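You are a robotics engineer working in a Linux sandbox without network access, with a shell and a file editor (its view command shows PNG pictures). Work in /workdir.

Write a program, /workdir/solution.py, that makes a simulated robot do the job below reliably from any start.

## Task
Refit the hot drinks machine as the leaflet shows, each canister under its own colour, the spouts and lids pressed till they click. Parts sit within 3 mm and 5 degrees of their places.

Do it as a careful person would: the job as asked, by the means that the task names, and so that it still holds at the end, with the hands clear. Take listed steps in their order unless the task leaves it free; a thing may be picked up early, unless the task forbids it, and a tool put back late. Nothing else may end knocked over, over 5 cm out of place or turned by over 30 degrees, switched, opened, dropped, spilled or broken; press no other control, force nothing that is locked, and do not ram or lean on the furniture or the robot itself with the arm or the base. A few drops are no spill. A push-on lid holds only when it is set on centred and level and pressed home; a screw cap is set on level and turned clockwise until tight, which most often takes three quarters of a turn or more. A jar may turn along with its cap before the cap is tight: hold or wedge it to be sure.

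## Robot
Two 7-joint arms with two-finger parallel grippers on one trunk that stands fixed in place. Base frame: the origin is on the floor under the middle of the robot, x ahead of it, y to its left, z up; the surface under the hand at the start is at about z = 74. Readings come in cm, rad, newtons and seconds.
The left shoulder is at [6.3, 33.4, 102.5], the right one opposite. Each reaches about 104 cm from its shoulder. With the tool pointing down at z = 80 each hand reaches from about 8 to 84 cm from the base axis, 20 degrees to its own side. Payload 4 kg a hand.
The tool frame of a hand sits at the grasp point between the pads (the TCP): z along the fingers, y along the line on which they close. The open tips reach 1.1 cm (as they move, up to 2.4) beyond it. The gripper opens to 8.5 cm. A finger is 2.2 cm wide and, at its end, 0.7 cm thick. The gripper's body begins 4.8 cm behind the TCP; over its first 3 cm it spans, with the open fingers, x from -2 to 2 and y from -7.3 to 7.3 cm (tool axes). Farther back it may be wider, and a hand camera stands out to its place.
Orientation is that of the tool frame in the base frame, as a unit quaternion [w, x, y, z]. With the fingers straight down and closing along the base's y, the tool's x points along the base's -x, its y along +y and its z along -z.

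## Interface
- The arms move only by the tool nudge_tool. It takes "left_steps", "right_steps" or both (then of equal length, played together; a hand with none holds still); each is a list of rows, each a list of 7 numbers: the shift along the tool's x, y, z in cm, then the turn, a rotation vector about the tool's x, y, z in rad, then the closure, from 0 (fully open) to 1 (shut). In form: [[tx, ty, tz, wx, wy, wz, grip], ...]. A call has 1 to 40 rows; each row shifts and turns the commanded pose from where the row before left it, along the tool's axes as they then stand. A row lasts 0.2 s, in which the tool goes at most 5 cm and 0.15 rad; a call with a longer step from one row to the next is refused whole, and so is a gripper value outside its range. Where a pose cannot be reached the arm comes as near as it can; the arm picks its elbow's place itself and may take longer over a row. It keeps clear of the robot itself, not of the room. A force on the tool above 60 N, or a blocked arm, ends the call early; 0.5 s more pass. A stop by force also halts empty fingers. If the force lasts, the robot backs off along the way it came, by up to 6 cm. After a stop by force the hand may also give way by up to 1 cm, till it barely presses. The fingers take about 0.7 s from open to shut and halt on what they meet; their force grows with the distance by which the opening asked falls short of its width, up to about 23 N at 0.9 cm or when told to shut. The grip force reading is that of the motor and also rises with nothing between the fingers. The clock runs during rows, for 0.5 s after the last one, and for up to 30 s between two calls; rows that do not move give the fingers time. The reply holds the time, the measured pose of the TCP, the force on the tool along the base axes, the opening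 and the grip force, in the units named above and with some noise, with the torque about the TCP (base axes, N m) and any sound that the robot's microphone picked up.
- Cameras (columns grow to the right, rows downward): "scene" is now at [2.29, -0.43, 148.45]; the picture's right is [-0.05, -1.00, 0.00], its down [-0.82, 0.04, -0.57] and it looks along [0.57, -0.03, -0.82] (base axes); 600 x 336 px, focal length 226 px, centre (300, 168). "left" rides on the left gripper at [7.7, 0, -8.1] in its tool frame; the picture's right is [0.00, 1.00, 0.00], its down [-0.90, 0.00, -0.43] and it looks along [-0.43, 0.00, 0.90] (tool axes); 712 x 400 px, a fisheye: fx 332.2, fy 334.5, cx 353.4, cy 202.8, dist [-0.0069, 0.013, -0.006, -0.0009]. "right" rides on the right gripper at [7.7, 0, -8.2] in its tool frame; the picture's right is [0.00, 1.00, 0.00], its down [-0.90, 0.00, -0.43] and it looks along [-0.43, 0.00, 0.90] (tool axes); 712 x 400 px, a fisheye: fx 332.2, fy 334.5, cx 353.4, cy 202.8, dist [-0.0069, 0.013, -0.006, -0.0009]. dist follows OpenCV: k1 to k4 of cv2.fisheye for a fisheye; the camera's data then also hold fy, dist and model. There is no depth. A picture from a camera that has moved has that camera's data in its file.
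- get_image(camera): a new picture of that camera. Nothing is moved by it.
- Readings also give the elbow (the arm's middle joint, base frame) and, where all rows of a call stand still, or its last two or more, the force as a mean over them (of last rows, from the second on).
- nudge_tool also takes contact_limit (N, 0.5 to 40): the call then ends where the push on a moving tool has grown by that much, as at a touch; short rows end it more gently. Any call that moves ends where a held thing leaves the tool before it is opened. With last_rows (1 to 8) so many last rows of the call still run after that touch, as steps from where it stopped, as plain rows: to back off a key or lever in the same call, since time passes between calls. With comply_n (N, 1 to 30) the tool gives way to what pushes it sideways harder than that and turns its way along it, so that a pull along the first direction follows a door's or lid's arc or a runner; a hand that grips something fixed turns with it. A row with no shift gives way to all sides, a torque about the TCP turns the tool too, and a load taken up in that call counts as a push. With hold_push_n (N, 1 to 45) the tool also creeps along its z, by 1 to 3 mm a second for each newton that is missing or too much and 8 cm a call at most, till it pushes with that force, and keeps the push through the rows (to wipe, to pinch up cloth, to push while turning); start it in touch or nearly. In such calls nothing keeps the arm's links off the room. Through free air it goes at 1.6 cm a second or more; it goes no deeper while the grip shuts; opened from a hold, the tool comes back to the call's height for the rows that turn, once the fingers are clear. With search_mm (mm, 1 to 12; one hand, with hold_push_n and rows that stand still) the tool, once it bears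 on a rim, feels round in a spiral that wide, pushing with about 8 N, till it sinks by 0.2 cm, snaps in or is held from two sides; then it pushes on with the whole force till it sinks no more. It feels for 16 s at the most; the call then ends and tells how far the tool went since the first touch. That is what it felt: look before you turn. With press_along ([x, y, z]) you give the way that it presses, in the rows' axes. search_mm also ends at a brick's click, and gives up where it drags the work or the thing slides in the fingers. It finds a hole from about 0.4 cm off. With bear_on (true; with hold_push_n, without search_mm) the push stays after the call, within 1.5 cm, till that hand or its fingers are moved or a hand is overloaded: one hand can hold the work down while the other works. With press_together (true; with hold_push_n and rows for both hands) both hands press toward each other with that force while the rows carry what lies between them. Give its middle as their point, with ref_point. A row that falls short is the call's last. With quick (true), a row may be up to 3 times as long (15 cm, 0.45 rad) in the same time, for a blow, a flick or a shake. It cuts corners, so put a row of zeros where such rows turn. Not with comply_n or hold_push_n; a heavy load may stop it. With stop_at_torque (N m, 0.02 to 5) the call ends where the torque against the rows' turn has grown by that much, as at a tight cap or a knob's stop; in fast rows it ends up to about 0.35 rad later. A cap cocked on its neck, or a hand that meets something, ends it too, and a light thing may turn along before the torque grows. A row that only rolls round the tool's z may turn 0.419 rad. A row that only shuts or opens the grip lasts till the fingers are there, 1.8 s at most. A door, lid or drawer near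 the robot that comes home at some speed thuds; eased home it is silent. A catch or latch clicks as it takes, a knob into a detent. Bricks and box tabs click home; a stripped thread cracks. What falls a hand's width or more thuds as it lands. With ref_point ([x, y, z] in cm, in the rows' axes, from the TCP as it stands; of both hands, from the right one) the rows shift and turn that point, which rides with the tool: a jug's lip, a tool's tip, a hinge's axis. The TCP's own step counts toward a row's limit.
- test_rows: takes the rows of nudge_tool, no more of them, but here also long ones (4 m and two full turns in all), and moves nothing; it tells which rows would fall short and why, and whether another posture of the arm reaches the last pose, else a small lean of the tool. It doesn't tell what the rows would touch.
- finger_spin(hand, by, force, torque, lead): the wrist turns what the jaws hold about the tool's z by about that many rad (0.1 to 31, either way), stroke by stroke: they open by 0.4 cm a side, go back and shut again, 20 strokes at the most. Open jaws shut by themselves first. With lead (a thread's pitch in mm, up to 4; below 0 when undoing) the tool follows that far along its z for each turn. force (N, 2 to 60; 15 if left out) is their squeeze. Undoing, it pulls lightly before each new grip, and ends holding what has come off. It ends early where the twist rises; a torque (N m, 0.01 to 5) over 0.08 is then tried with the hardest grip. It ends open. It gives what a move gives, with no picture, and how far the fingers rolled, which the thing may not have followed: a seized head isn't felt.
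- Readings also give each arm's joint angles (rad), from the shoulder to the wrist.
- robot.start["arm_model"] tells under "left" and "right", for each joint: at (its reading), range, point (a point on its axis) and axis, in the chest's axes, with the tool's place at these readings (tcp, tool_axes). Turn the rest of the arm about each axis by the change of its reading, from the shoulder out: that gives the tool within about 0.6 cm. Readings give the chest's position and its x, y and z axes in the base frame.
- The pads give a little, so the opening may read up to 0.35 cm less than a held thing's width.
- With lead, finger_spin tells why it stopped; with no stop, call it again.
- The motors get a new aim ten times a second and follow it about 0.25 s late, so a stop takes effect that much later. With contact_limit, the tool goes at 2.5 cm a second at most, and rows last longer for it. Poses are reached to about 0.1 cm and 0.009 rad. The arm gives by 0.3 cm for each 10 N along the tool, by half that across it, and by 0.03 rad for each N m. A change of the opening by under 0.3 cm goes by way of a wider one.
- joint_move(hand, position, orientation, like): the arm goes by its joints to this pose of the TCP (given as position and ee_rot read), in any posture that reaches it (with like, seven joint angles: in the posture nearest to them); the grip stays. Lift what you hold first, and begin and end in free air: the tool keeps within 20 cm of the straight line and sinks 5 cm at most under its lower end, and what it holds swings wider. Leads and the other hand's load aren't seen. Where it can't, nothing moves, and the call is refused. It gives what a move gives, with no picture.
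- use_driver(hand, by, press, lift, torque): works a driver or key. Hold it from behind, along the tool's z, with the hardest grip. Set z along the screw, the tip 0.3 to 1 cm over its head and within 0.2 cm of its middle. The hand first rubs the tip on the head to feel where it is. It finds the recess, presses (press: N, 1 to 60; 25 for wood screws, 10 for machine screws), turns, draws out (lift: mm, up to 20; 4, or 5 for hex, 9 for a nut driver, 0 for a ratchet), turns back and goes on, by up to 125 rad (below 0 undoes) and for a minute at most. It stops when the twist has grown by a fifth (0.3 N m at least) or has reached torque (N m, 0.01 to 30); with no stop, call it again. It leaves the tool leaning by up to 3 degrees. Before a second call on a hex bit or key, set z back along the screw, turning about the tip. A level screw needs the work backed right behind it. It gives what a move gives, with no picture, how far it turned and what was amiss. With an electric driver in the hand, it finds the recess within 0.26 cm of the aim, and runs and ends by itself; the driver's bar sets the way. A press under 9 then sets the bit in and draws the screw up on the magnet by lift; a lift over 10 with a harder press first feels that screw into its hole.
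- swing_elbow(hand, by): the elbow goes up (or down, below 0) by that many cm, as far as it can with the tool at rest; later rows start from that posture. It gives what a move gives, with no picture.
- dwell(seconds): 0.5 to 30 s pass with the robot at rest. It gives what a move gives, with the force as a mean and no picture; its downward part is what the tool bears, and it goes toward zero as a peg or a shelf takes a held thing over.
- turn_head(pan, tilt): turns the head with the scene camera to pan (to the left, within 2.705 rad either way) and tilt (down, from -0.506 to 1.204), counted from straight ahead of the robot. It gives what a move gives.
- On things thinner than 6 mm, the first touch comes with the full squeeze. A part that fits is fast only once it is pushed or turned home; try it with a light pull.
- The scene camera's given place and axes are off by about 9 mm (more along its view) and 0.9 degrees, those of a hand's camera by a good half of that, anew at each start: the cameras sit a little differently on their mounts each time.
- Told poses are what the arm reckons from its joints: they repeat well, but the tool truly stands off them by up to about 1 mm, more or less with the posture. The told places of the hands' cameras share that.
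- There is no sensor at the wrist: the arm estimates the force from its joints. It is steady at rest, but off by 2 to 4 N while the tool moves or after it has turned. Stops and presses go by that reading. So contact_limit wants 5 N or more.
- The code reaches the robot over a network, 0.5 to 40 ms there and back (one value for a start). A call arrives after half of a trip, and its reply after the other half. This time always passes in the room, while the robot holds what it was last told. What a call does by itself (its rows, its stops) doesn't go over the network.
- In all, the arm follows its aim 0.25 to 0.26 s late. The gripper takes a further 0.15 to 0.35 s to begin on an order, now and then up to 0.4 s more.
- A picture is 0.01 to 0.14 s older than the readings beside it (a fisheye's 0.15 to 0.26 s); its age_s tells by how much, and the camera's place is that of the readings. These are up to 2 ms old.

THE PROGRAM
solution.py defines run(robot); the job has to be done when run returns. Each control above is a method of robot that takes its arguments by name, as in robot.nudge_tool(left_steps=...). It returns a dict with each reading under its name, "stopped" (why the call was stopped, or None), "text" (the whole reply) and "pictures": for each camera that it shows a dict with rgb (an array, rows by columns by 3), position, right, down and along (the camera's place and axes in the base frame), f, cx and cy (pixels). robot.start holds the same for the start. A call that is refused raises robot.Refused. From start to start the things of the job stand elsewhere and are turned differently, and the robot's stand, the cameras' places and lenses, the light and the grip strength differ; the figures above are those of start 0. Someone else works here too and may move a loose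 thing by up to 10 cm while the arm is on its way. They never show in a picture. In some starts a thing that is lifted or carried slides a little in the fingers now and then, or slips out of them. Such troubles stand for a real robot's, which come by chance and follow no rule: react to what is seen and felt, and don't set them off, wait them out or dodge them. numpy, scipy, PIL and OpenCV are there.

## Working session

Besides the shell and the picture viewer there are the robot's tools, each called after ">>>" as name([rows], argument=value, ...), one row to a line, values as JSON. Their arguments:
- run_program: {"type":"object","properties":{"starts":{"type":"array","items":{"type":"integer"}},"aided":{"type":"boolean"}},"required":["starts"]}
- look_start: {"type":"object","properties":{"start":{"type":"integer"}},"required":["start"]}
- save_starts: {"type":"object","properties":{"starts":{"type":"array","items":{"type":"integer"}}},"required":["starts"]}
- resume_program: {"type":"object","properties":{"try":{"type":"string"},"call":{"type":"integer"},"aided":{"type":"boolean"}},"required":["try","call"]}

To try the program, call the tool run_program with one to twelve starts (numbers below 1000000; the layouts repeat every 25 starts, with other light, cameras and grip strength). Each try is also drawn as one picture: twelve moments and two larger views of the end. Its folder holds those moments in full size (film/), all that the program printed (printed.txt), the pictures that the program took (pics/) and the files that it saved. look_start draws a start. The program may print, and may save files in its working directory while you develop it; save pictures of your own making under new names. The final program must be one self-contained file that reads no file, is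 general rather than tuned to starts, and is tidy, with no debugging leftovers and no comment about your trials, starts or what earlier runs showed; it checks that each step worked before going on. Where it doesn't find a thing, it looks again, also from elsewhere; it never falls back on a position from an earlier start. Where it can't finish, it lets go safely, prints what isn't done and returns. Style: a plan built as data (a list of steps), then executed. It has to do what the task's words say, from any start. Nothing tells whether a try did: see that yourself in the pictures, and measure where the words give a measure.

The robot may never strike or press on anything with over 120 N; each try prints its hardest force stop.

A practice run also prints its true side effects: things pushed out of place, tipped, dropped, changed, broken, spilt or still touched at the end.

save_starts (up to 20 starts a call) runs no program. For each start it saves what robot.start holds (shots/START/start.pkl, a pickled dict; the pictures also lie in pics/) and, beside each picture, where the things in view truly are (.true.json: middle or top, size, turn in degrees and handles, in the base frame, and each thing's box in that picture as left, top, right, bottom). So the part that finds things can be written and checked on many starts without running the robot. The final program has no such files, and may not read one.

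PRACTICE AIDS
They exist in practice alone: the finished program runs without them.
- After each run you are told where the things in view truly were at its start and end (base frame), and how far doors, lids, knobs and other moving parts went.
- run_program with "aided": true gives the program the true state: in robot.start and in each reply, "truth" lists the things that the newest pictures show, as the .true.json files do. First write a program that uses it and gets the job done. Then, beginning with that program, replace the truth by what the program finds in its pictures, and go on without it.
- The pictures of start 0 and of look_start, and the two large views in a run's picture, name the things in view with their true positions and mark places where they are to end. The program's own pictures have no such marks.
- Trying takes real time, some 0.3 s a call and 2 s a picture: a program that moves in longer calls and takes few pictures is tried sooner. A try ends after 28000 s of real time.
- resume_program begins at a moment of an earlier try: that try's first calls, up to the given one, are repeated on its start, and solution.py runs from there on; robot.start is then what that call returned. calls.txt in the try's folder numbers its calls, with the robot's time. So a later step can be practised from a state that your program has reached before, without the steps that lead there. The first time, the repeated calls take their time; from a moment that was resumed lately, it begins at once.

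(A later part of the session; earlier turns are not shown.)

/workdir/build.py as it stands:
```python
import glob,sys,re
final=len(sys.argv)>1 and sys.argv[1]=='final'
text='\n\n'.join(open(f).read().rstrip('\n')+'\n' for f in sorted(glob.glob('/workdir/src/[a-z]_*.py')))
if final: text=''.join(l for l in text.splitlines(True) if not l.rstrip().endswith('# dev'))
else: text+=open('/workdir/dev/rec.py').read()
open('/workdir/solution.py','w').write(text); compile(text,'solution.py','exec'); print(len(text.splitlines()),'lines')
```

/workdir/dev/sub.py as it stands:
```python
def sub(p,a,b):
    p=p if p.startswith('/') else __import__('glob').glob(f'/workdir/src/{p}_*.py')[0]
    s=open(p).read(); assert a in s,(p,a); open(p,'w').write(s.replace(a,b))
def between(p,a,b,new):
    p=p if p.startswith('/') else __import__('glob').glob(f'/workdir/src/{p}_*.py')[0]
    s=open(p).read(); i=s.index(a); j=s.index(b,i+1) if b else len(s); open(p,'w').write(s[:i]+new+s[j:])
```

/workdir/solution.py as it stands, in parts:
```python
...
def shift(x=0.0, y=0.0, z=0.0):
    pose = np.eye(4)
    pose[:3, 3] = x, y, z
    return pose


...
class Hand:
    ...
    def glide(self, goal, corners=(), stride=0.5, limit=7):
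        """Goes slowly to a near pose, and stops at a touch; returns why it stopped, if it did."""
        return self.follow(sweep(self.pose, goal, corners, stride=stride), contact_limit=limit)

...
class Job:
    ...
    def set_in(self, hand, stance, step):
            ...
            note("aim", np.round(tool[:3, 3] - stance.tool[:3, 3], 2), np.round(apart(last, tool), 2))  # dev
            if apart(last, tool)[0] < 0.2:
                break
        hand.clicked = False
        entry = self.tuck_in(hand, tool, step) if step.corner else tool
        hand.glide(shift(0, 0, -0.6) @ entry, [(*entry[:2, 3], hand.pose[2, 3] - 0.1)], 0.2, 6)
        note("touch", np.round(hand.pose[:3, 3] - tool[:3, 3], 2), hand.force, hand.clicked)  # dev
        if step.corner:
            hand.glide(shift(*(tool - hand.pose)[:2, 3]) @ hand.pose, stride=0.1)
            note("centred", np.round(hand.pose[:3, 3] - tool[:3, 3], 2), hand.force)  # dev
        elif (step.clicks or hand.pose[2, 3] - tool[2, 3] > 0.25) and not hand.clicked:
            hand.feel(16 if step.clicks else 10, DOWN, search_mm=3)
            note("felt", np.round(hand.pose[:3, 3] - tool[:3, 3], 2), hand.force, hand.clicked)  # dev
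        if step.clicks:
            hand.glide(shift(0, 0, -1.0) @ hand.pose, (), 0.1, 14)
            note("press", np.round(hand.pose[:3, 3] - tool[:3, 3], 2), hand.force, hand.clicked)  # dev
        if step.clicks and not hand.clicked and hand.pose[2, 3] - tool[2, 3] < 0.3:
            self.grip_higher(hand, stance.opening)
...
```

```bash
cd /workdir; python3 - <<'E'
import sys
sys.path.insert(0,'/workdir/dev')
from sub import *
sub('h','''            hand.glide(shift(*(tool - hand.pose)[:2, 3]) @ hand.pose, stride=0.1)
''','''            hand.glide(shift(*1.3 * (tool - hand.pose)[:2, 3]) @ hand.pose, stride=0.1)  # a bit more, as the arm gives
''')
E
python3 build.py final; python3 dev/lint.py; sed -n 1,405p solution.py
```

```text
1928 lines
attrs never read set()
undefined set()
import collections
import contextlib
import functools
import itertools
from dataclasses import dataclass

import cv2
import numpy as np
from scipy import fft, ndimage, optimize
from scipy.spatial import ConvexHull
from scipy.spatial.transform import Rotation

TABLE = 74.0
HANDS = ("left", "right")


# ---------------------------------------------------------------- poses (4 x 4, cm and degrees)

def shift(x=0.0, y=0.0, z=0.0):
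    pose = np.eye(4)
    pose[:3, 3] = x, y, z
    return pose


def turn(axis, degrees):
    pose = np.eye(4)
    pose[:3, :3] = Rotation.from_euler(axis, degrees, degrees=True).as_matrix()
    return pose


def placed(origin, axes):
    """The pose with that origin and those x, y and z axes."""
    pose = shift(*origin)
    pose[:3, :3] = Rotation.from_matrix(np.array(axes, float).T).as_matrix()
    return pose


def twist(vector):
    """The pose of a shift (cm) and a rotation vector (rad)."""
    pose = shift(*vector[:3])
    pose[:3, :3] = Rotation.from_rotvec(vector[3:]).as_matrix()
    return pose


def untwist(pose):
    return np.r_[pose[:3, 3], Rotation.from_matrix(pose[:3, :3]).as_rotvec()]


def inverse(pose):
    back = np.eye(4)
    back[:3, :3] = pose[:3, :3].T
    back[:3, 3] = -pose[:3, 3] @ pose[:3, :3]
    return back


def apply(pose, points):
    return np.asarray(points, float) @ pose[:3, :3].T + pose[:3, 3]


def unit(vectors):
    return vectors / (np.linalg.norm(vectors, axis=-1, keepdims=True) + 1e-12)


def apart(a, b):
    """Distance (cm) and angle (degrees) between two poses."""
    step = untwist(inverse(a) @ b)
    return np.linalg.norm(step[:3]), np.degrees(np.linalg.norm(step[3:]))


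def yaw_of(pose):
    return np.degrees(np.arctan2(pose[1, 0], pose[0, 0]))


def heading_of(tool):
    return np.degrees(np.arctan2(-tool[..., 0, 1], tool[..., 1, 1]))


def wrap(degrees):
    return (degrees + 180) % 360 - 180


def pointing(heading=0.0, lean=0.0):
    """Fingers down and the camera toward the robot; lean tips the fingers away from the camera."""
    return turn("z", heading) @ turn("y", 180 - lean)


# ---------------------------------------------------------------- shapes

class Solid:
    """A convex piece in one paint, with points spread along its edges."""

    def __init__(self, corners, paint=None, spacing=0.5):
        self.corners, self.paint = np.array(corners, float), paint
        hull = ConvexHull(self.corners)
        self.planes = np.unique(hull.equations.round(5), axis=0)
        self.triangles = self.corners[hull.simplices]
        self.middle = self.corners.mean(0)
        self.radius = np.linalg.norm(self.corners - self.middle, axis=1).max()
        ends, shares, faces = [], [], []
        for a, others in enumerate(hull.neighbors):
            for k, b in enumerate(others):
                normals = hull.equations[[a, b], :3]
                if a < b and normals[0] @ normals[1] < 0.9999:
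                    pair = np.delete(hull.simplices[a], k)
                    count = max(1, round(np.linalg.norm(np.subtract(*self.corners[pair])) / spacing))
                    ends += [pair] * count
                    faces += [normals] * count
                    shares += list((np.arange(count) + 0.5) / count)
        self.ends, self.shares, self.faces = np.array(ends), np.array(shares)[:, None], np.array(faces)
        first, second = self.corners[self.ends[:, 0]], self.corners[self.ends[:, 1]]
        self.points, self.tangents = first + (second - first) * self.shares, unit(second - first)

    def gap(self, points):
        """How far points lie outside (at least); below zero inside."""
        return (self.planes[:, :3] @ points.T + self.planes[:, 3:]).max(0)

    def hit(self, origin, rays):
        """How far along each ray the piece begins; infinite for a miss."""
        reach = np.full(len(rays), np.inf)
        to_middle = self.middle - origin
        near = to_middle @ to_middle - (rays @ to_middle) ** 2 < self.radius ** 2
        if near.any():
            slope = self.planes[:, :3] @ rays[near].T + 1e-12
            steps = -(self.planes[:, :3] @ origin + self.planes[:, 3])[:, None] / slope
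            enter = np.where(slope < 0, steps, 0).max(0)
            leave = np.where(slope > 0, steps, np.inf).min(0)
            reach[near] = np.where(enter < leave, enter, np.inf)
        return reach


def box(xs, ys, zs, paint=None, spacing=0.5):
    return Solid(list(itertools.product(xs, ys, zs)), paint, spacing)


def lathe(profile, paint=None, at=(0, 0), sides=24):
    """A body of revolution about an upright axis; the profile lists (radius, height)."""
    angles = np.arange(sides) * 2 * np.pi / sides
    swell = 2 / (1 + np.cos(np.pi / sides))
    return Solid([(at[0] + swell * r * np.cos(a), at[1] + swell * r * np.sin(a), z)
                  for r, z in profile for a in angles], paint, 0.35)


def first_hit(bodies, origin, rays):
    """Distance to the first of the bodies [(solids, pose)] along each ray, and that solid's paint."""
    reach, paint = np.full(len(rays), np.inf), np.full(len(rays), "", "U8")
    for solids, pose in bodies:
        start, directions = apply(inverse(pose), origin), rays @ pose[:3, :3]
        for solid in solids:
            distance = solid.hit(start, directions)
            paint[distance < reach] = solid.paint or "other"
            reach = np.minimum(reach, distance)
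    return reach, paint


def skin(solids, spacing, radius=0.0):
    """Balls (x, y, z, radius) that cover the solids' faces."""
    points = [solid.corners for solid in solids]
    for solid in solids:
        for triangle in solid.triangles:
            count = int(np.linalg.norm(triangle - np.roll(triangle, 1, 0), axis=1).max() / spacing * 1.5) + 1
            shares = np.array([(i, j, count - i - j) for i in range(count + 1) for j in range(count + 1 - i)])
            points.append(shares @ triangle / count)
    corners, points = np.concatenate(points[:len(solids)]), np.concatenate(points)
    kept = np.unique(np.floor(points / spacing), axis=0, return_index=True)[1]
    points = np.r_[corners[::1 + len(corners) // 100], points[kept]]
    return np.c_[points, np.full(len(points), radius)]


def carried(balls, poses):
    """The balls at each of the poses."""
    poses = np.reshape(poses, (-1, 4, 4))
    points = balls[:, :3] @ poses[:, :3, :3].transpose(0, 2, 1) + poses[:, None, :3, 3]
    return np.dstack([points, np.broadcast_to(balls[:, 3], points.shape[:2])])


@functools.lru_cache(maxsize=200)
def bounds(solids, pose):
    """The lowest and highest corners of boxes around the solids; the pose is given as bytes."""
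    corners = [apply(np.frombuffer(pose).reshape(4, 4), solid.corners) for solid in solids]
    return [each.min(0) for each in corners], [each.max(0) for each in corners]


def clearance(balls, bodies, enough=3.0):
    """For each set of balls, the least gap to the bodies [(solids, pose)], counted up to enough."""
    least = np.full(len(balls), float(enough))
    points, radii = np.ascontiguousarray(np.moveaxis(balls[..., :3], 2, 0)), balls[..., 3]
    low, high = (points - radii).min(2).T - enough, (points + radii).max(2).T + enough
    for solids, pose in bodies:
        for solid, first, last in zip(solids, *bounds(tuple(solids), pose.tobytes())):
            sets = np.flatnonzero(((low < last) & (high > first)).all(1))
            if len(sets):
                near = points[:, sets]
                rough = np.maximum(first[:, None, None] - near, near - last[:, None, None]).max(0) - radii[sets]
                rows, columns = np.nonzero(rough < least[sets, None])
                gaps = solid.gap(apply(inverse(pose), near[:, rows, columns].T)) - radii[sets[rows], columns]
                np.minimum.at(least, sets[rows], np.maximum(gaps, rough[rows, columns]))
    return least


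# ---------------------------------------------------------------- the machine and its parts

LANE = 4.4
LEDGES = (12.4, 19.6)  # heights of the shelf and the deck
EDGE = -21.0  # of the table, in front of the machine
UPRIGHT = np.eye(4)


def machine_shape():
    """Origin on the table between the two holes of the shelf, x into the machine, y to the left."""
    wide = (-9.98, 9.98)
    solids = [box((-6.82, 4.35), wide, (0, 1.08), "case", 1), box((4.35, 17.0), wide, (0, 19.4), "case", 1),
              box((-3.24, 4.35), wide, (11.19, 12.4), "case", 1), box((17.0, 24.1), wide, (0, 38.95), "case", 1),
              box((1.9, 4.35), (-8.68, 8.68), (1.24, 2.28), "black")]
    for side, colour in ((1, "green"), (-1, "red")):
        lane = side * LANE
        rail = ((-6.6, 9.88), (-6.6, 8.55), (-5.31, 8.13), (1.9, 8.13), (1.9, 9.88))
        guide = ((2.93, 19.6), (2.93, 20.26), (3.17, 20.63), (3.49, 20.63), (3.49, 19.6))
        stop = ((15.32, 19.6), (15.32, 20.26), (15.54, 20.63), (15.7, 20.63), (15.7, 19.6))
        solids += [Solid([(x, side * y, z) for x, y in rail for z in (1.24, 2.36)], "black"),
                   box((-3.29, -3.14), (side * 1.43, side * 7.37), (11.38, 12.22), colour),
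                   lathe([(1.46, 12.3), (1.46, 12.44)], "steel", (0, lane)),
                   box((4.6, 5.0), (lane - 2.38, lane + 2.38), (19.6, 19.97), "black"),
                   Solid([(x, lane + y, z) for x, z in stop for y in (-2.38, 2.38)], "black")]
        solids += [Solid([(x, lane + way * y, z) for y, z in guide for x in (5.73, 14.67)], "black")
                   for way in (-1, 1)]
    return solids


MACHINE = machine_shape()


@dataclass(eq=False)
class Grip:
    """Two opposite faces by which a part can be held. In their frame, the fingers close along y."""

    width: float
    heights: tuple
    half_length: float = 0.05
    frame: np.ndarray = None
    dislike: float = 0.0
    for_fallen: bool = False  # used only on a part that has fallen over


def crosswise(x=0.0, y=0.0):
    return shift(x, y) @ turn("z", 90)


@dataclass(eq=False)
class Kind:
    """A sort of part. Its frame has the origin under its foot, and the machine's axes once it is fitted."""

    name: str
    solids: list
    paints: tuple  # those by which it is found
    folds: int  # how many turns about z leave it the same; 0 for a round part
    grips: tuple = ()
    rests: tuple = (UPRIGHT,)  # the ways in which it may lie on the table, the handiest first

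    def balls(self):
        return skin(self.solids, 0.9)

    def hull(self):
        return Solid(np.concatenate([solid.corners for solid in self.solids]), spacing=99)

    def encloses(self, pose, other):
        """Whether the middle of another part, at that pose in this one's frame, lies within this one."""
        return self.hull.gap(apply(pose, [other.hull.middle]))[0] < 0.3

    def symmetries(self):
        return np.array([turn("z", angle) for angle in np.arange(0, 360, 360 / (self.folds or 24))])

    def yaws(self, pose):
        """The turns on the table that make a difference."""
        folds = self.folds if abs(pose[2, 2]) > 0.95 else 1
        return np.arange(0, 360 / folds, 10) if folds else [0]

    def rested(self, pose, table):
        """The way of lying on the table that is nearest to the pose."""
        rest = max((rest @ symmetry for rest in self.rests for symmetry in self.symmetries),
                   key=lambda rest: rest[2, :3] @ pose[2, :3])
        level = pose @ inverse(rest)
        return shift(*level[:2, 3], table) @ turn("z", yaw_of(level)) @ rest

    def misfit(self, pose, seat):
        """How far (cm, degrees) a pose is from a seat."""
        distance, angle = min((apart(pose, seat @ symmetry) for symmetry in self.symmetries), key=lambda gap: gap[1])
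        return distance, angle if self.folds else np.degrees(np.arccos(min(1, pose[:3, 2] @ seat[:3, 2])))


def tray_shape():
    deep, wide, high = (-3.94, 3.94), (-7.86, 7.86), (0.1, 2.56)
    solids = [box(deep, wide, (0.1, 0.4), "black")]
    for side in (-1, 1):
        solids += [box(deep, (side * 6.9, side * 7.86), (0.1, 1.9), "black"),
                   box(deep, (side * 7.6, side * 7.86), high, "black"),
                   box((side * 3.68, side * 3.94), wide, high, "black")]
    return solids


def canister_kind(name, colour, level):
    ring = np.arange(16) * np.pi / 8
    outlet = [(x, 0.91 * np.cos(a), 1.53 + 0.91 * np.sin(a)) for x in (-4.94, -7.62) for a in ring]
    solids = [box((-4.94, 4.94), (-2.73, 2.73), (0.08, 2.42), colour), Solid(outlet, colour, 0.2),
              box((-4.74, 4.74), (-2.54, 2.54), (level - 0.1, level), "powder")]
    for side in (-1, 1):
        solids += [box((side * 4.75, side * 4.9), (-2.72, 2.72), (2.42, 10.5), "steel"),
                   box((-4.9, 4.9), (side * 2.55, side * 2.72), (2.42, 10.5), "steel")]
    grips = [Grip(5.6, (7, 10.45), 2, shift(x), abs(x) / 3) for x in (0, -2.5, 2.5)]
    grips += [Grip(0.2, (7.6, 10.45), 2, crosswise(x, y), 2.5 + abs(y), y != 0)
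              for x in (-4.87, 4.87) for y in (0, -0.9, 0.9)]
    grips += [Grip(1.85, (-0.9, 0.5), 1, shift(-6.6, 0, 1.53) @ turn("x", side * 90), 4, True) for side in (-1, 1)]
    rests = (UPRIGHT, *(shift(0, side * 5.25, 2.8) @ turn("x", side * 90) for side in (-1, 1)),
             shift(-5.25, 0, 5) @ turn("y", 90))
    return Kind(name, solids, (colour, "powder"), 1, grips, rests)


TRAY = Kind("drip tray", tray_shape(), ("black",), 2, [Grip(0.3, (0.3, 2.55), 2, crosswise(-3.85))])
GRILLE = Kind("grille", [box((-3.54, 3.54), (-7.57, 7.57), (0, 0.39), "steel"),
                         box((-1.33, 1.33), (-0.47, 0.47), (0.39, 1.92), "black", 0.3)], ("steel", "black"), 2,
              [Grip(1.0, (0.4, 1.95), 1.3)])
SPOUT = Kind("spout", [lathe([(1.56, 2.82), (1.56, 4.48)], "black"),
                       lathe([(0.43, 0), (0.71, 0.83), (0.71, 2.82)], "black", sides=12)], ("black",), 0,
             [Grip(3.2, (2.85, 4.5)), Grip(1.45, (0.85, 2.7), dislike=1)],
             (UPRIGHT, shift(-3.2, 0, 1.6) @ turn("y", 90), shift(0, 0, 4.6) @ turn("y", 180),
              shift(-3, 0, 0.45) @ turn("y", 69)))
FUNNEL = Kind("funnel", [lathe([(2.0, 0), (2.0, 1.23)], "steel"), lathe([(2.53, 4.3), (2.53, 4.39)], "shade"),
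                         lathe([(2.06, 1.23), (2.8, 2.64), (2.81, 4.37)], "steel")], ("shade",), 0,
              [Grip(5.65, (2.8, 4.4)), Grip(4.05, (0, 1.2), dislike=1, for_fallen=True)],
              (UPRIGHT, shift(-2.2, 0, 1.93) @ turn("y", 73), shift(0, 0, 4.4) @ turn("y", 180)))
TRAP = Kind("steam trap", [lathe([(2.82, 0.67), (2.82, 1.79)], "blue"), lathe([(2.5, 0.1), (2.5, 0.67)], "blue"),
                           lathe([(1.45, 1.75), (1.45, 1.81)])], ("blue",), 0,
            [Grip(5.7, (0.65, 1.8))], (UPRIGHT, shift(0, 0, 1.8) @ turn("y", 180)))
TEA = canister_kind("tea canister", "green", 7.5)
COFFEE = canister_kind("coffee canister", "red", 5.88)
CHUTE = Kind("chute", [lathe([(1.32, 0.04), (1.65, 0.86), (1.65, 4.11), (1.42, 4.33)], "yellow"),
                       box((0, 3.98), (-1.35, 1.35), (3.94, 4.14), "yellow"),
                       *(box((0, 3.98), (side * 1.15, side * 1.35), (1.83, 4.14), "yellow") for side in (-1, 1))],
             ("yellow",), 1, [Grip(3.4, (1, 4.1)), Grip(5.65, (1.9, 4.1), 1, crosswise(1.15), 1.5)],
             (UPRIGHT, shift(-2.2, 0, 4) @ turn("y", 90), shift(2.2, 0, 1.65) @ turn("y", -90),
              shift(0, 0, 4.36) @ turn("y", 180), shift(-1, 0, 0.75) @ turn("y", 34),
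              *(shift(0, side * 2.2, 1.65) @ turn("x", side * 90) @ turn("z", side * -4) for side in (-1, 1))))
LID = Kind("lid", [box((-5.04, 5.04), (-2.86, 2.86), (0.52, 1.0), "black"),
                   box((-4.6, 4.6), (-2.4, 2.4), (0, 0.52), "black"),
                   box((-2.16, 2.16), (-0.65, 0.65), (1.0, 2.42), "black")], ("black",), 2,
           [Grip(1.4, (1.0, 2.45), 2), Grip(4.4, (1.0, 2.45), 0.5, crosswise(), 1.5)])
HOLDER = Kind("spout holder", [box((-2.31, 2.31), (-6.75, 6.75), (0, 0.26), "teal"),
                               *(lathe([(1.33, 0.26), (1.33, 3.28)], "teal", (0, y)) for y in (-4.5, 4.5))],
              ("teal",), 2)

# ---------------------------------------------------------------- the hand, in the tool frame

CAMERA = np.array([7.7, 0.0, -8.1])
WIDEST = 8.5
HAND_BODY = [box((-2, 2), (-4.2, 4.2), (-8.5, -4.7)), lathe([(3.2, -8), (3.8, -10), (3.8, -14)], sides=12),
             box((-5.5, -3.2), (-2, 2), (-12, -8)), box((6.4, 9.9), (-1.7, 1.7), (-11.8, -7.9)),
             box((3, 8), (-1.2, 1.2), (-14, -10.5)), box((-4, 8.5), (-4.7, 4.7), (-21, -14))]
HAND_BULK = np.array([(0, 0, -2, 5), (0, 0, -8, 7.5), (6, 0, -12, 5), (2, 0, -17, 7), (0, 0, -24, 5.5)], float)


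def fingertip(opening):
    """How far the fingertips reach beyond the TCP."""
    return np.sqrt(5.75 ** 2 - (opening / 2 - 0.57) ** 2) - 3.3


@functools.lru_cache(maxsize=None)
def gripper(opening):
    """Pads, finger roots and linkages, with the jaws that wide."""
    half, tip = opening / 2, fingertip(opening)
    crank = np.arcsin(3.7 / 5.75) - np.arcsin((half - 0.57) / 5.75) - 0.12
    out, back = 3.06 + 3.17 * np.cos(crank), -8.35 + 3.17 * np.sin(crank)
    pieces = ((1.1, [(half, tip), (half + 0.75, tip), (half + 1.5, tip - 2.4), (half + 1.5, tip - 3.8),
                     (half, tip - 3.8)]),
              (1.45, [(half + 0.2, tip - 3.7), (half + 1.6, tip - 3.4), (half + 3.2, tip - 4.7),
                      (half + 3.0, tip - 5.7), (half + 0.2, tip - 5.0)]),
              (2.0, [(half + 0.1, tip - 4.1), (half + 1.3, tip - 3.9), (half + 3.2, tip - 5.0),
                     (out + 1.0, back + 0.6), (out + 0.8, back - 0.9), (3.0, -9.4), (0.6, -7.6)]))
    return [Solid([(x, side * y, z) for x in (-width, width) for y, z in outline], spacing=2)
            for width, outline in pieces for side in (-1, 1)]


@functools.lru_cache(maxsize=None)
def hand_balls(opening):
    """The whole hand up to the wrist as balls; the bulky pieces get a margin."""
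    pieces = gripper(opening)
    wrist = [(0, 0, z, 5.5) for z in (-22, -25, -28, -31)]
    return np.r_[skin(pieces[:2], 0.8), skin(pieces[2:], 1.3, 0.1), skin(HAND_BODY[:3], 1.3, 0.15),
                 skin(HAND_BODY[3:], 2.0, 0.5), wrist]


def room_shape(leaflet=22.5):
    """The table, the wall, the neighbouring jobs and the leaflet that leans back from its foot (machine's frame)."""
    side = ((leaflet, 0), (leaflet + 14.5, 29), (60, 29), (60, 0))
    return [box((-150, 150), (-150, 150), (-10, 0), spacing=99), box((40, 60), (-150, 150), (0, 150), spacing=99),
            box((-40, 60), (50, 150), (0, 24), spacing=99), box((-40, 60), (-150, -55), (0, 6), spacing=99),
            Solid([(x, y, z) for x, z in side for y in (-150, -10)], spacing=99)]


UNSEEN = [box((-40, 60), (-150, 150), (0, 12), spacing=99)]


# ---------------------------------------------------------------- pictures
```

```bash
cd /workdir; sed -n 405,690p solution.py
```

```text
# Weights of the relative steps in red, green and blue that mark the way into each paint.
PAINTS = {"black": (-0.2, -0.35, -0.15), "shade": (-0.9, -1.0, -0.3), "case": (0.6, 1.0, 0.4),
          "blue": (-0.8, 0.0, 0.8), "yellow": (0.4, 0.4, -0.8), "red": (1.0, -0.7, -0.3),
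          "green": (-1.0, 1.5, -0.5), "teal": (-1.0, 0.5, 0.5), "steel": (0.6, 1.0, 0.4),
          "powder": (0.9, 0.0, -0.9)}
EITHER_WAY = ("case", "steel")


class View:
    """A picture of a hand's fisheye camera, with the pose and opening of that hand."""

    def __init__(self, picture, hand):
        self.hand, self.tool, self.opening, self.pose = hand, hand.pose, hand.opening, hand.pose @ hand.camera
        self.rgb = cv2.GaussianBlur(np.asarray(picture["rgb"], np.uint8), (0, 0), 0.6)
        self.focal = np.array([picture["f"], picture["fy"]], float)
        self.centre = np.array([picture["cx"], picture["cy"]], float) - 0.5
        self.distortion = np.r_[np.array(picture["dist"], float)[::-1], 1.0]

    def pixels(self, local):
        """Where points given in the camera's axes show."""
        radius = np.hypot(local[..., 0], local[..., 1]) + 1e-9
        angle = np.minimum(np.arctan2(radius, local[..., 2]), 1.5)
        scale = angle * np.polyval(self.distortion, angle ** 2) / radius
        return self.centre + self.focal * local[..., :2] * scale[..., None]

    def project(self, points):
        return self.pixels(apply(inverse(self.pose), points))

    def rays(self):
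        """The directions in which every fourth pixel of every fourth row looks."""
        rows, columns = np.mgrid[:self.rgb.shape[0]:4, :self.rgb.shape[1]:4]
        flat = (np.dstack([columns, rows]) - self.centre) / self.focal
        angle = np.linalg.norm(flat, axis=-1, keepdims=True)
        return np.dstack([unit(flat) * np.sin(angle), np.cos(angle)]) @ self.pose[:3, :3].T

    def shows(self, pixels, border=6):
        size = np.array(self.rgb.shape[1::-1])
        return (((pixels > border) & (pixels < size - 1 - border)).all(-1)
                & (np.linalg.norm((pixels - self.centre) / self.focal, axis=-1) < 0.98))

    def colours(self, pixels):
        flat = pixels.reshape(len(pixels), -1, 2).astype(np.float32)
        values = cv2.remap(self.rgb, flat, None, cv2.INTER_LINEAR, borderMode=cv2.BORDER_REPLICATE)
        return values.reshape(pixels.shape[:-1] + (3,)).astype(np.float32)

    def fingers(self):
        return gripper(round(self.opening, 1)), self.tool


class Outline:
    """The points of a shape's edges that a view should show, in the shape's own frame."""

    def __init__(self, solids, pose, view, others=()):
        self.view = view
        eye = apply(inverse(pose), view.pose[:3, 3])
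        found = []
        for solid in solids:
            if solid.paint not in PAINTS:
                continue
            rays = unit(solid.points - eye)
            facing = np.einsum("nfk,nk->nf", solid.faces, rays) < 0
            keep = facing.sum(1) == 1
            if solid.paint == "case":
                keep = facing.any(1) & (solid.points[:, 2] > 0.05)
                for other in solids:
                    keep &= (other is solid) | (other.gap(solid.points) > 0.05)
            outward = unit(np.cross(solid.tangents, rays))
            outward *= np.where((outward * solid.faces.sum(1)).sum(1) < 0, -1, 1)[:, None]
            found.append((solid.points[keep], solid.tangents[keep], outward[keep],
                          np.full(keep.sum(), solid.paint, "U8")))
        points, tangents, outward, paints = map(np.concatenate, zip(*found))
        reach = np.linalg.norm(points - eye, axis=1)
        aside = outward * (1.6 * reach / view.focal[0])[:, None]
        rays = unit(np.r_[points - aside, points + aside] - eye) @ pose[:3, :3].T
        depth, met = first_hit([(solids, pose), view.fingers(), *others], view.pose[:3, 3], rays)
        (inner_depth, outer_depth), (inner, outer) = depth.reshape(2, -1), met.reshape(2, -1)
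        keep = (inner == paints) & (outer_depth > reach - 0.6) & view.shows(view.project(apply(pose, points)))
        keep &= np.where(paints == "case", inner_depth > reach - 0.6, outer != paints)
        self.points, self.tangents, self.outward = points[keep], tangents[keep], outward[keep]
        self.weights = np.array([PAINTS[paint] for paint in paints[keep]], np.float32).reshape(-1, 3)
        self.either_way = np.isin(paints[keep], EITHER_WAY)

    def steps(self, to_camera, reach):
        """Pixels, their outward normals, and the strength of an edge at each offset along those."""
        pixels, ahead, beside = (self.view.pixels(apply(to_camera, self.points + 0.05 * step))
                                 for step in (0, self.tangents, self.outward))
        along = unit(ahead - pixels)
        normals = along[:, ::-1] * (1, -1)
        normals *= np.where((normals * (beside - pixels)).sum(1) < 0, -1, 1)[:, None]
        offsets = np.arange(-reach - 1, reach + 2)[:, None, None]
        spots = (pixels[:, None, None] + offsets * normals[:, None, None]
                 + np.array([-2, -0.7, 0.7, 2])[:, None] * along[:, None, None])
        profile = self.view.colours(spots).mean(2)
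        level = (profile.max(1) + profile.min(1)) / 2 + 12
        strength = np.einsum("nlc,nc->nl", profile[:, :-2] - profile[:, 2:], self.weights / level)
        return pixels, normals, np.where(self.either_way[:, None], abs(strength), strength)

    def match(self, to_camera, width):
        """Pixels, normals, the offset to the most likely edge, and its strength."""
        reach = int(2.2 * width) + 2
        pixels, normals, strength = self.steps(to_camera, reach)
        before, middle, after = strength[:, :-2], strength[:, 1:-1], strength[:, 2:]
        offsets = np.arange(1 - reach, reach) + np.clip(
            (after - before) / (2 * (2 * middle - before - after) + 1e-6), -0.5, 0.5)
        peaks = np.where((middle >= before) & (middle > after) & (middle > 0.05), middle, 0)
        best = np.arange(len(pixels)), (np.minimum(peaks, 0.5) * np.exp(-0.5 * (offsets / width) ** 2)).argmax(1)
        return pixels, normals, offsets[best], peaks[best]


def fit(outlines, to_camera, spreads, widths, values):
    """The parameters with which to_camera(view, parameters) lays the outlines on the pictures' edges."""
    spreads = np.asarray(spreads, float)
    nudges = np.diag(spreads * 1e-3)
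    outlines = [outline for outline in outlines if len(outline.points)]
    for width in widths if outlines else ():
        slopes, offsets, weights = [], [], []
        for outline in outlines:
            view = outline.view
            pixels, normals, offset, strength = outline.match(to_camera(view, values), width)
            moved = np.array([view.pixels(apply(to_camera(view, values + nudge), outline.points)) for nudge in nudges])
            slopes.append(((moved - pixels) * normals).sum(2).T / nudges.diagonal())
            offsets.append(offset)
            weights.append(np.minimum(strength / 0.25, 1))
        slopes, offsets, weights = map(np.concatenate, (slopes, offsets, weights))
        step = np.zeros(len(spreads))
        for scale in np.array([1.0, 0.6, 0.4, 0.3]) * width + 0.2:
            trust = weights / (1 + ((offsets - slopes @ step) / scale) ** 2) ** 1.5 / max(1.0, width / 2) ** 2 / 4
            information = (slopes.T * trust) @ slopes + np.diag(spreads ** -2.0)
            step = np.linalg.solve(information, (slopes.T * trust) @ offsets - values / spreads ** 2)
        values = values + step
    return values


def support(outlines, pose):
    """The share of the outlines' points that lie on an edge of their kind, and the number of points."""
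    hits = [np.zeros(0)]
    for outline in outlines:
        if len(outline.points):
            to_camera = inverse(outline.view.pose) @ pose
            reach = np.linalg.norm(apply(to_camera, outline.points), axis=1)
            slack = np.maximum(1.3, 0.07 * outline.view.focal[0] / reach)
            _, _, offset, strength = outline.match(to_camera, slack.mean() + 0.2)
            hits.append(np.minimum(strength / 0.1, 1) * np.exp(-0.5 * (offset / slack) ** 4))
    hits = np.concatenate(hits)
    return hits.sum() / (len(hits) + 5), len(hits)


def refine(solids, pose, views, spreads, widths, others=(), frame=None):
    """A shape's pose fitted to the views, with its support; spreads bound the shift and turn in the frame."""
    spreads = np.asarray(spreads, float)
    frame = shift(*pose[:3, 3]) if frame is None else frame
    free, start = np.flatnonzero(spreads), inverse(frame) @ pose

    def moved(values):
        change = np.zeros(6)
        change[free] = values
        return frame @ twist(change) @ start

    values = np.zeros(len(free))
    for stage in widths:
        outlines = [Outline(solids, pose, view, others) for view in views]
        values = fit(outlines, lambda view, values: inverse(view.pose) @ moved(values), spreads[free], stage, values)
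        pose = moved(values)
    return (pose, *support(outlines, pose))


# ---------------------------------------------------------------- coarse search

CELL = 0.25


def ramp(values, low, high):
    return np.clip((values - low) / (high - low), 0, 1)


def cues(view, table):
    """For each paint, how much each pixel looks like it, judged against the table top's colour."""
    rgb = view.rgb.astype(np.float32) + 6
    sample = rgb[::4, ::4][table]
    sample = sample[sample.sum(1) >= np.median(sample.sum(1))]
    red, green, blue = np.log(rgb / np.median(sample, 0)).transpose(2, 0, 1)
    light = (red + green + blue) / 3
    plain = ramp(abs(red - blue) + abs(2 * green - red - blue), 0.75, 0.45)
    return {"black": ramp(light, -0.4, -0.8) * plain,
            "steel": ramp(blue - red, 0.02, 0.1) * ramp(light, -0.8, -0.6) * plain,
            "shade": (ramp(blue - red, 0.0, 0.08) + ramp(light, -0.1, -0.35)) / 2 * ramp(light, -1.2, -0.9) * plain,
            "blue": ramp(blue - red, 0.4, 0.7) * ramp(blue - green, 0.15, 0.3),
            "yellow": ramp(green - blue, 0.3, 0.55),
            "red": ramp(red - green, 0.35, 0.6) * ramp(green - blue, 0.2, 0.05),
            "green": ramp(green - red, 0.15, 0.35) * ramp(green - blue, -0.05, 0.05),
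            "teal": ramp(green - red, 0.2, 0.4) * ramp(abs(green - blue), 0.3, 0.2),
            "powder": ramp(red - blue, 0.12, 0.28) * ramp(red - green, 0.06, 0.14) * ramp(green - blue, 0.45, 0.3)}


def slopes(image, paint):
    """Across x and y of a chart, the way into the paint: unit vectors at clear edges."""
    level = image @ np.float32(PAINTS[paint])
    across = [cv2.Sobel(level, -1, *order, scale=1 / 4) for order in ((0, 1), (1, 0))]
    return across / np.sqrt(across[0] ** 2 + across[1] ** 2 + np.float32(0.01))


def stencil(solids, pose, paints):
    """What a shape shows from above: for each paint and height, weights for its area and for its edges (x, y)."""
    corners = apply(pose, np.concatenate([solid.corners for solid in solids if solid.paint in paints]))
    half = int((np.hypot(*corners[:, :2].T).max() + 1.6) / CELL)
    grid = (np.mgrid[-half:half + 1, -half:half + 1].reshape(2, -1).T) * CELL
    depth, met = first_hit([(solids, pose)], np.array([0, 0, 5000.0]), unit(np.c_[grid, np.full(len(grid), -5000)]))
    height, met = (5000 - depth).reshape(2 * half + 1, -1), met.reshape(2 * half + 1, -1)
    layers = []
    for paint in paints:
        inside = met == paint
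        if inside.any():
            away, nearest = ndimage.distance_transform_edt(~inside, CELL, return_indices=True)
            around = (away > 0.45) & (away < 1.4)
            top = height[inside].max()
            level = np.round(top - np.round(top - height[tuple(nearest)]), 1)
            edges = np.array(np.gradient(inside.astype(float))) * (paint not in EITHER_WAY)
            area = inside / inside.sum() - around / around.sum()
            weights = np.array([0.65 * area, *0.35 * edges / (np.hypot(*edges).sum() + 1e-9)])
            layers += [(paint, z, np.float32(weights * (level == z) / len(paints))) for z in np.unique(level[inside])]
    return layers


class Chart:
    """A stretch of the table, with the paints that the views show at any height over it.

    The higher the bias, the less a view counts where it looks at a slant."""

    def __init__(self, views, xs, ys, table, bodies=(), bias=4):
        self.views, self.table, self.bias, self.layers = [], table, bias, {}
        self.grid = np.stack(np.meshgrid(np.arange(*xs, CELL), np.arange(*ys, CELL), indexing="ij"), -1)
        self.padded = [fft.next_fast_len(size + 48, True) for size in self.grid.shape[:2]]
        for view in views:
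            rays = view.rays()
            depth = first_hit([view.fingers(), *bodies], view.pose[:3, 3], rays.reshape(-1, 3))[0]
            depth = ndimage.minimum_filter(depth.reshape(rays.shape[:2]), 3)
            bare = np.isinf(depth) & (rays[..., 2] < -0.6) & (rays @ view.pose[:3, 2] > 0.6)
            if bare.sum() > 200:
                self.views.append((view, cues(view, bare), np.float32(np.minimum(depth, 999))))

    def sight(self, height):
        """For each view, the pixels that show the cells at that height and the weight that it has there."""
        points = np.dstack([self.grid, np.full(self.grid.shape[:2], self.table + height)])[::4, ::4]
        for view, _, depth in self.views:
            way = points - view.pose[:3, 3]
            reach = np.linalg.norm(way, axis=-1)
            pixels = view.project(points)
            coarse = np.dstack([pixels, reach, view.shows(pixels) * (-way[..., 2] / reach) ** self.bias * 40 / reach])
            fine = cv2.warpAffine(np.float32(coarse), np.eye(2, 3) * 4, self.grid.shape[1::-1])
            pixels = fine[..., :2].copy()
            yield pixels, fine[..., 3] * (cv2.remap(depth, pixels / 4, None, cv2.INTER_NEAREST) > fine[..., 2] - 1)

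    def layer(self, paint, height):
        """Spectra of how much the cells at that height look like the paint, and like its edges across x and y."""
        if (paint, height) not in self.layers:
            sums, total = np.zeros((3, *self.grid.shape[:2]), np.float32), np.float32(1e-2)
            for (view, maps, _), (pixels, weight) in zip(self.views, self.sight(height)):
                sums[0] += weight * cv2.remap(maps[paint], pixels, None, cv2.INTER_LINEAR)
                colours = cv2.remap(view.rgb, pixels, None, cv2.INTER_LINEAR)
                sums[1:] += weight * slopes(np.log(colours + np.float32(12)), paint)
                total = total + weight
            self.layers[paint, height] = fft.rfft2(sums / total, self.padded)
        return self.layers[paint, height]

    def score(self, layers, yaw):
        """How well the stencil, turned by yaw, fits at each cell."""
        half, spectrum = len(layers[0][2][0]) // 2, 0
        turning = cv2.getRotationMatrix2D((half, half), yaw, 1)
        cos, sin = np.float32([np.cos(np.radians(yaw)), np.sin(np.radians(yaw))])
        for paint, height, weights in layers:
            area, x, y = (cv2.warpAffine(each, turning, each.shape)[::-1, ::-1] for each in weights)
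            wanted = fft.rfft2([area, cos * x - sin * y, sin * x + cos * y], self.padded)
            spectrum = spectrum + (self.layer(paint, height) * wanted).sum(0)
        return fft.irfft2(spectrum, self.padded)[half:half + self.grid.shape[0], half:half + self.grid.shape[1]]

    def search(self, layers, yaws, count):
        """The poses on the table at which the stencil fits, the best first."""
        scores = [self.score(layers, yaw) for yaw in yaws]
        best, which = np.max(scores, 0), np.argmax(scores, 0)
        peaks = np.argwhere((best == ndimage.maximum_filter(best, 17)) & (best > 0.1))
        peaks = sorted(map(tuple, peaks), key=lambda peak: -best[peak])[:count]
        return [shift(*self.grid[peak], self.table) @ turn("z", yaws[which[peak]]) for peak in peaks]


# ---------------------------------------------------------------- the arms' joints
```

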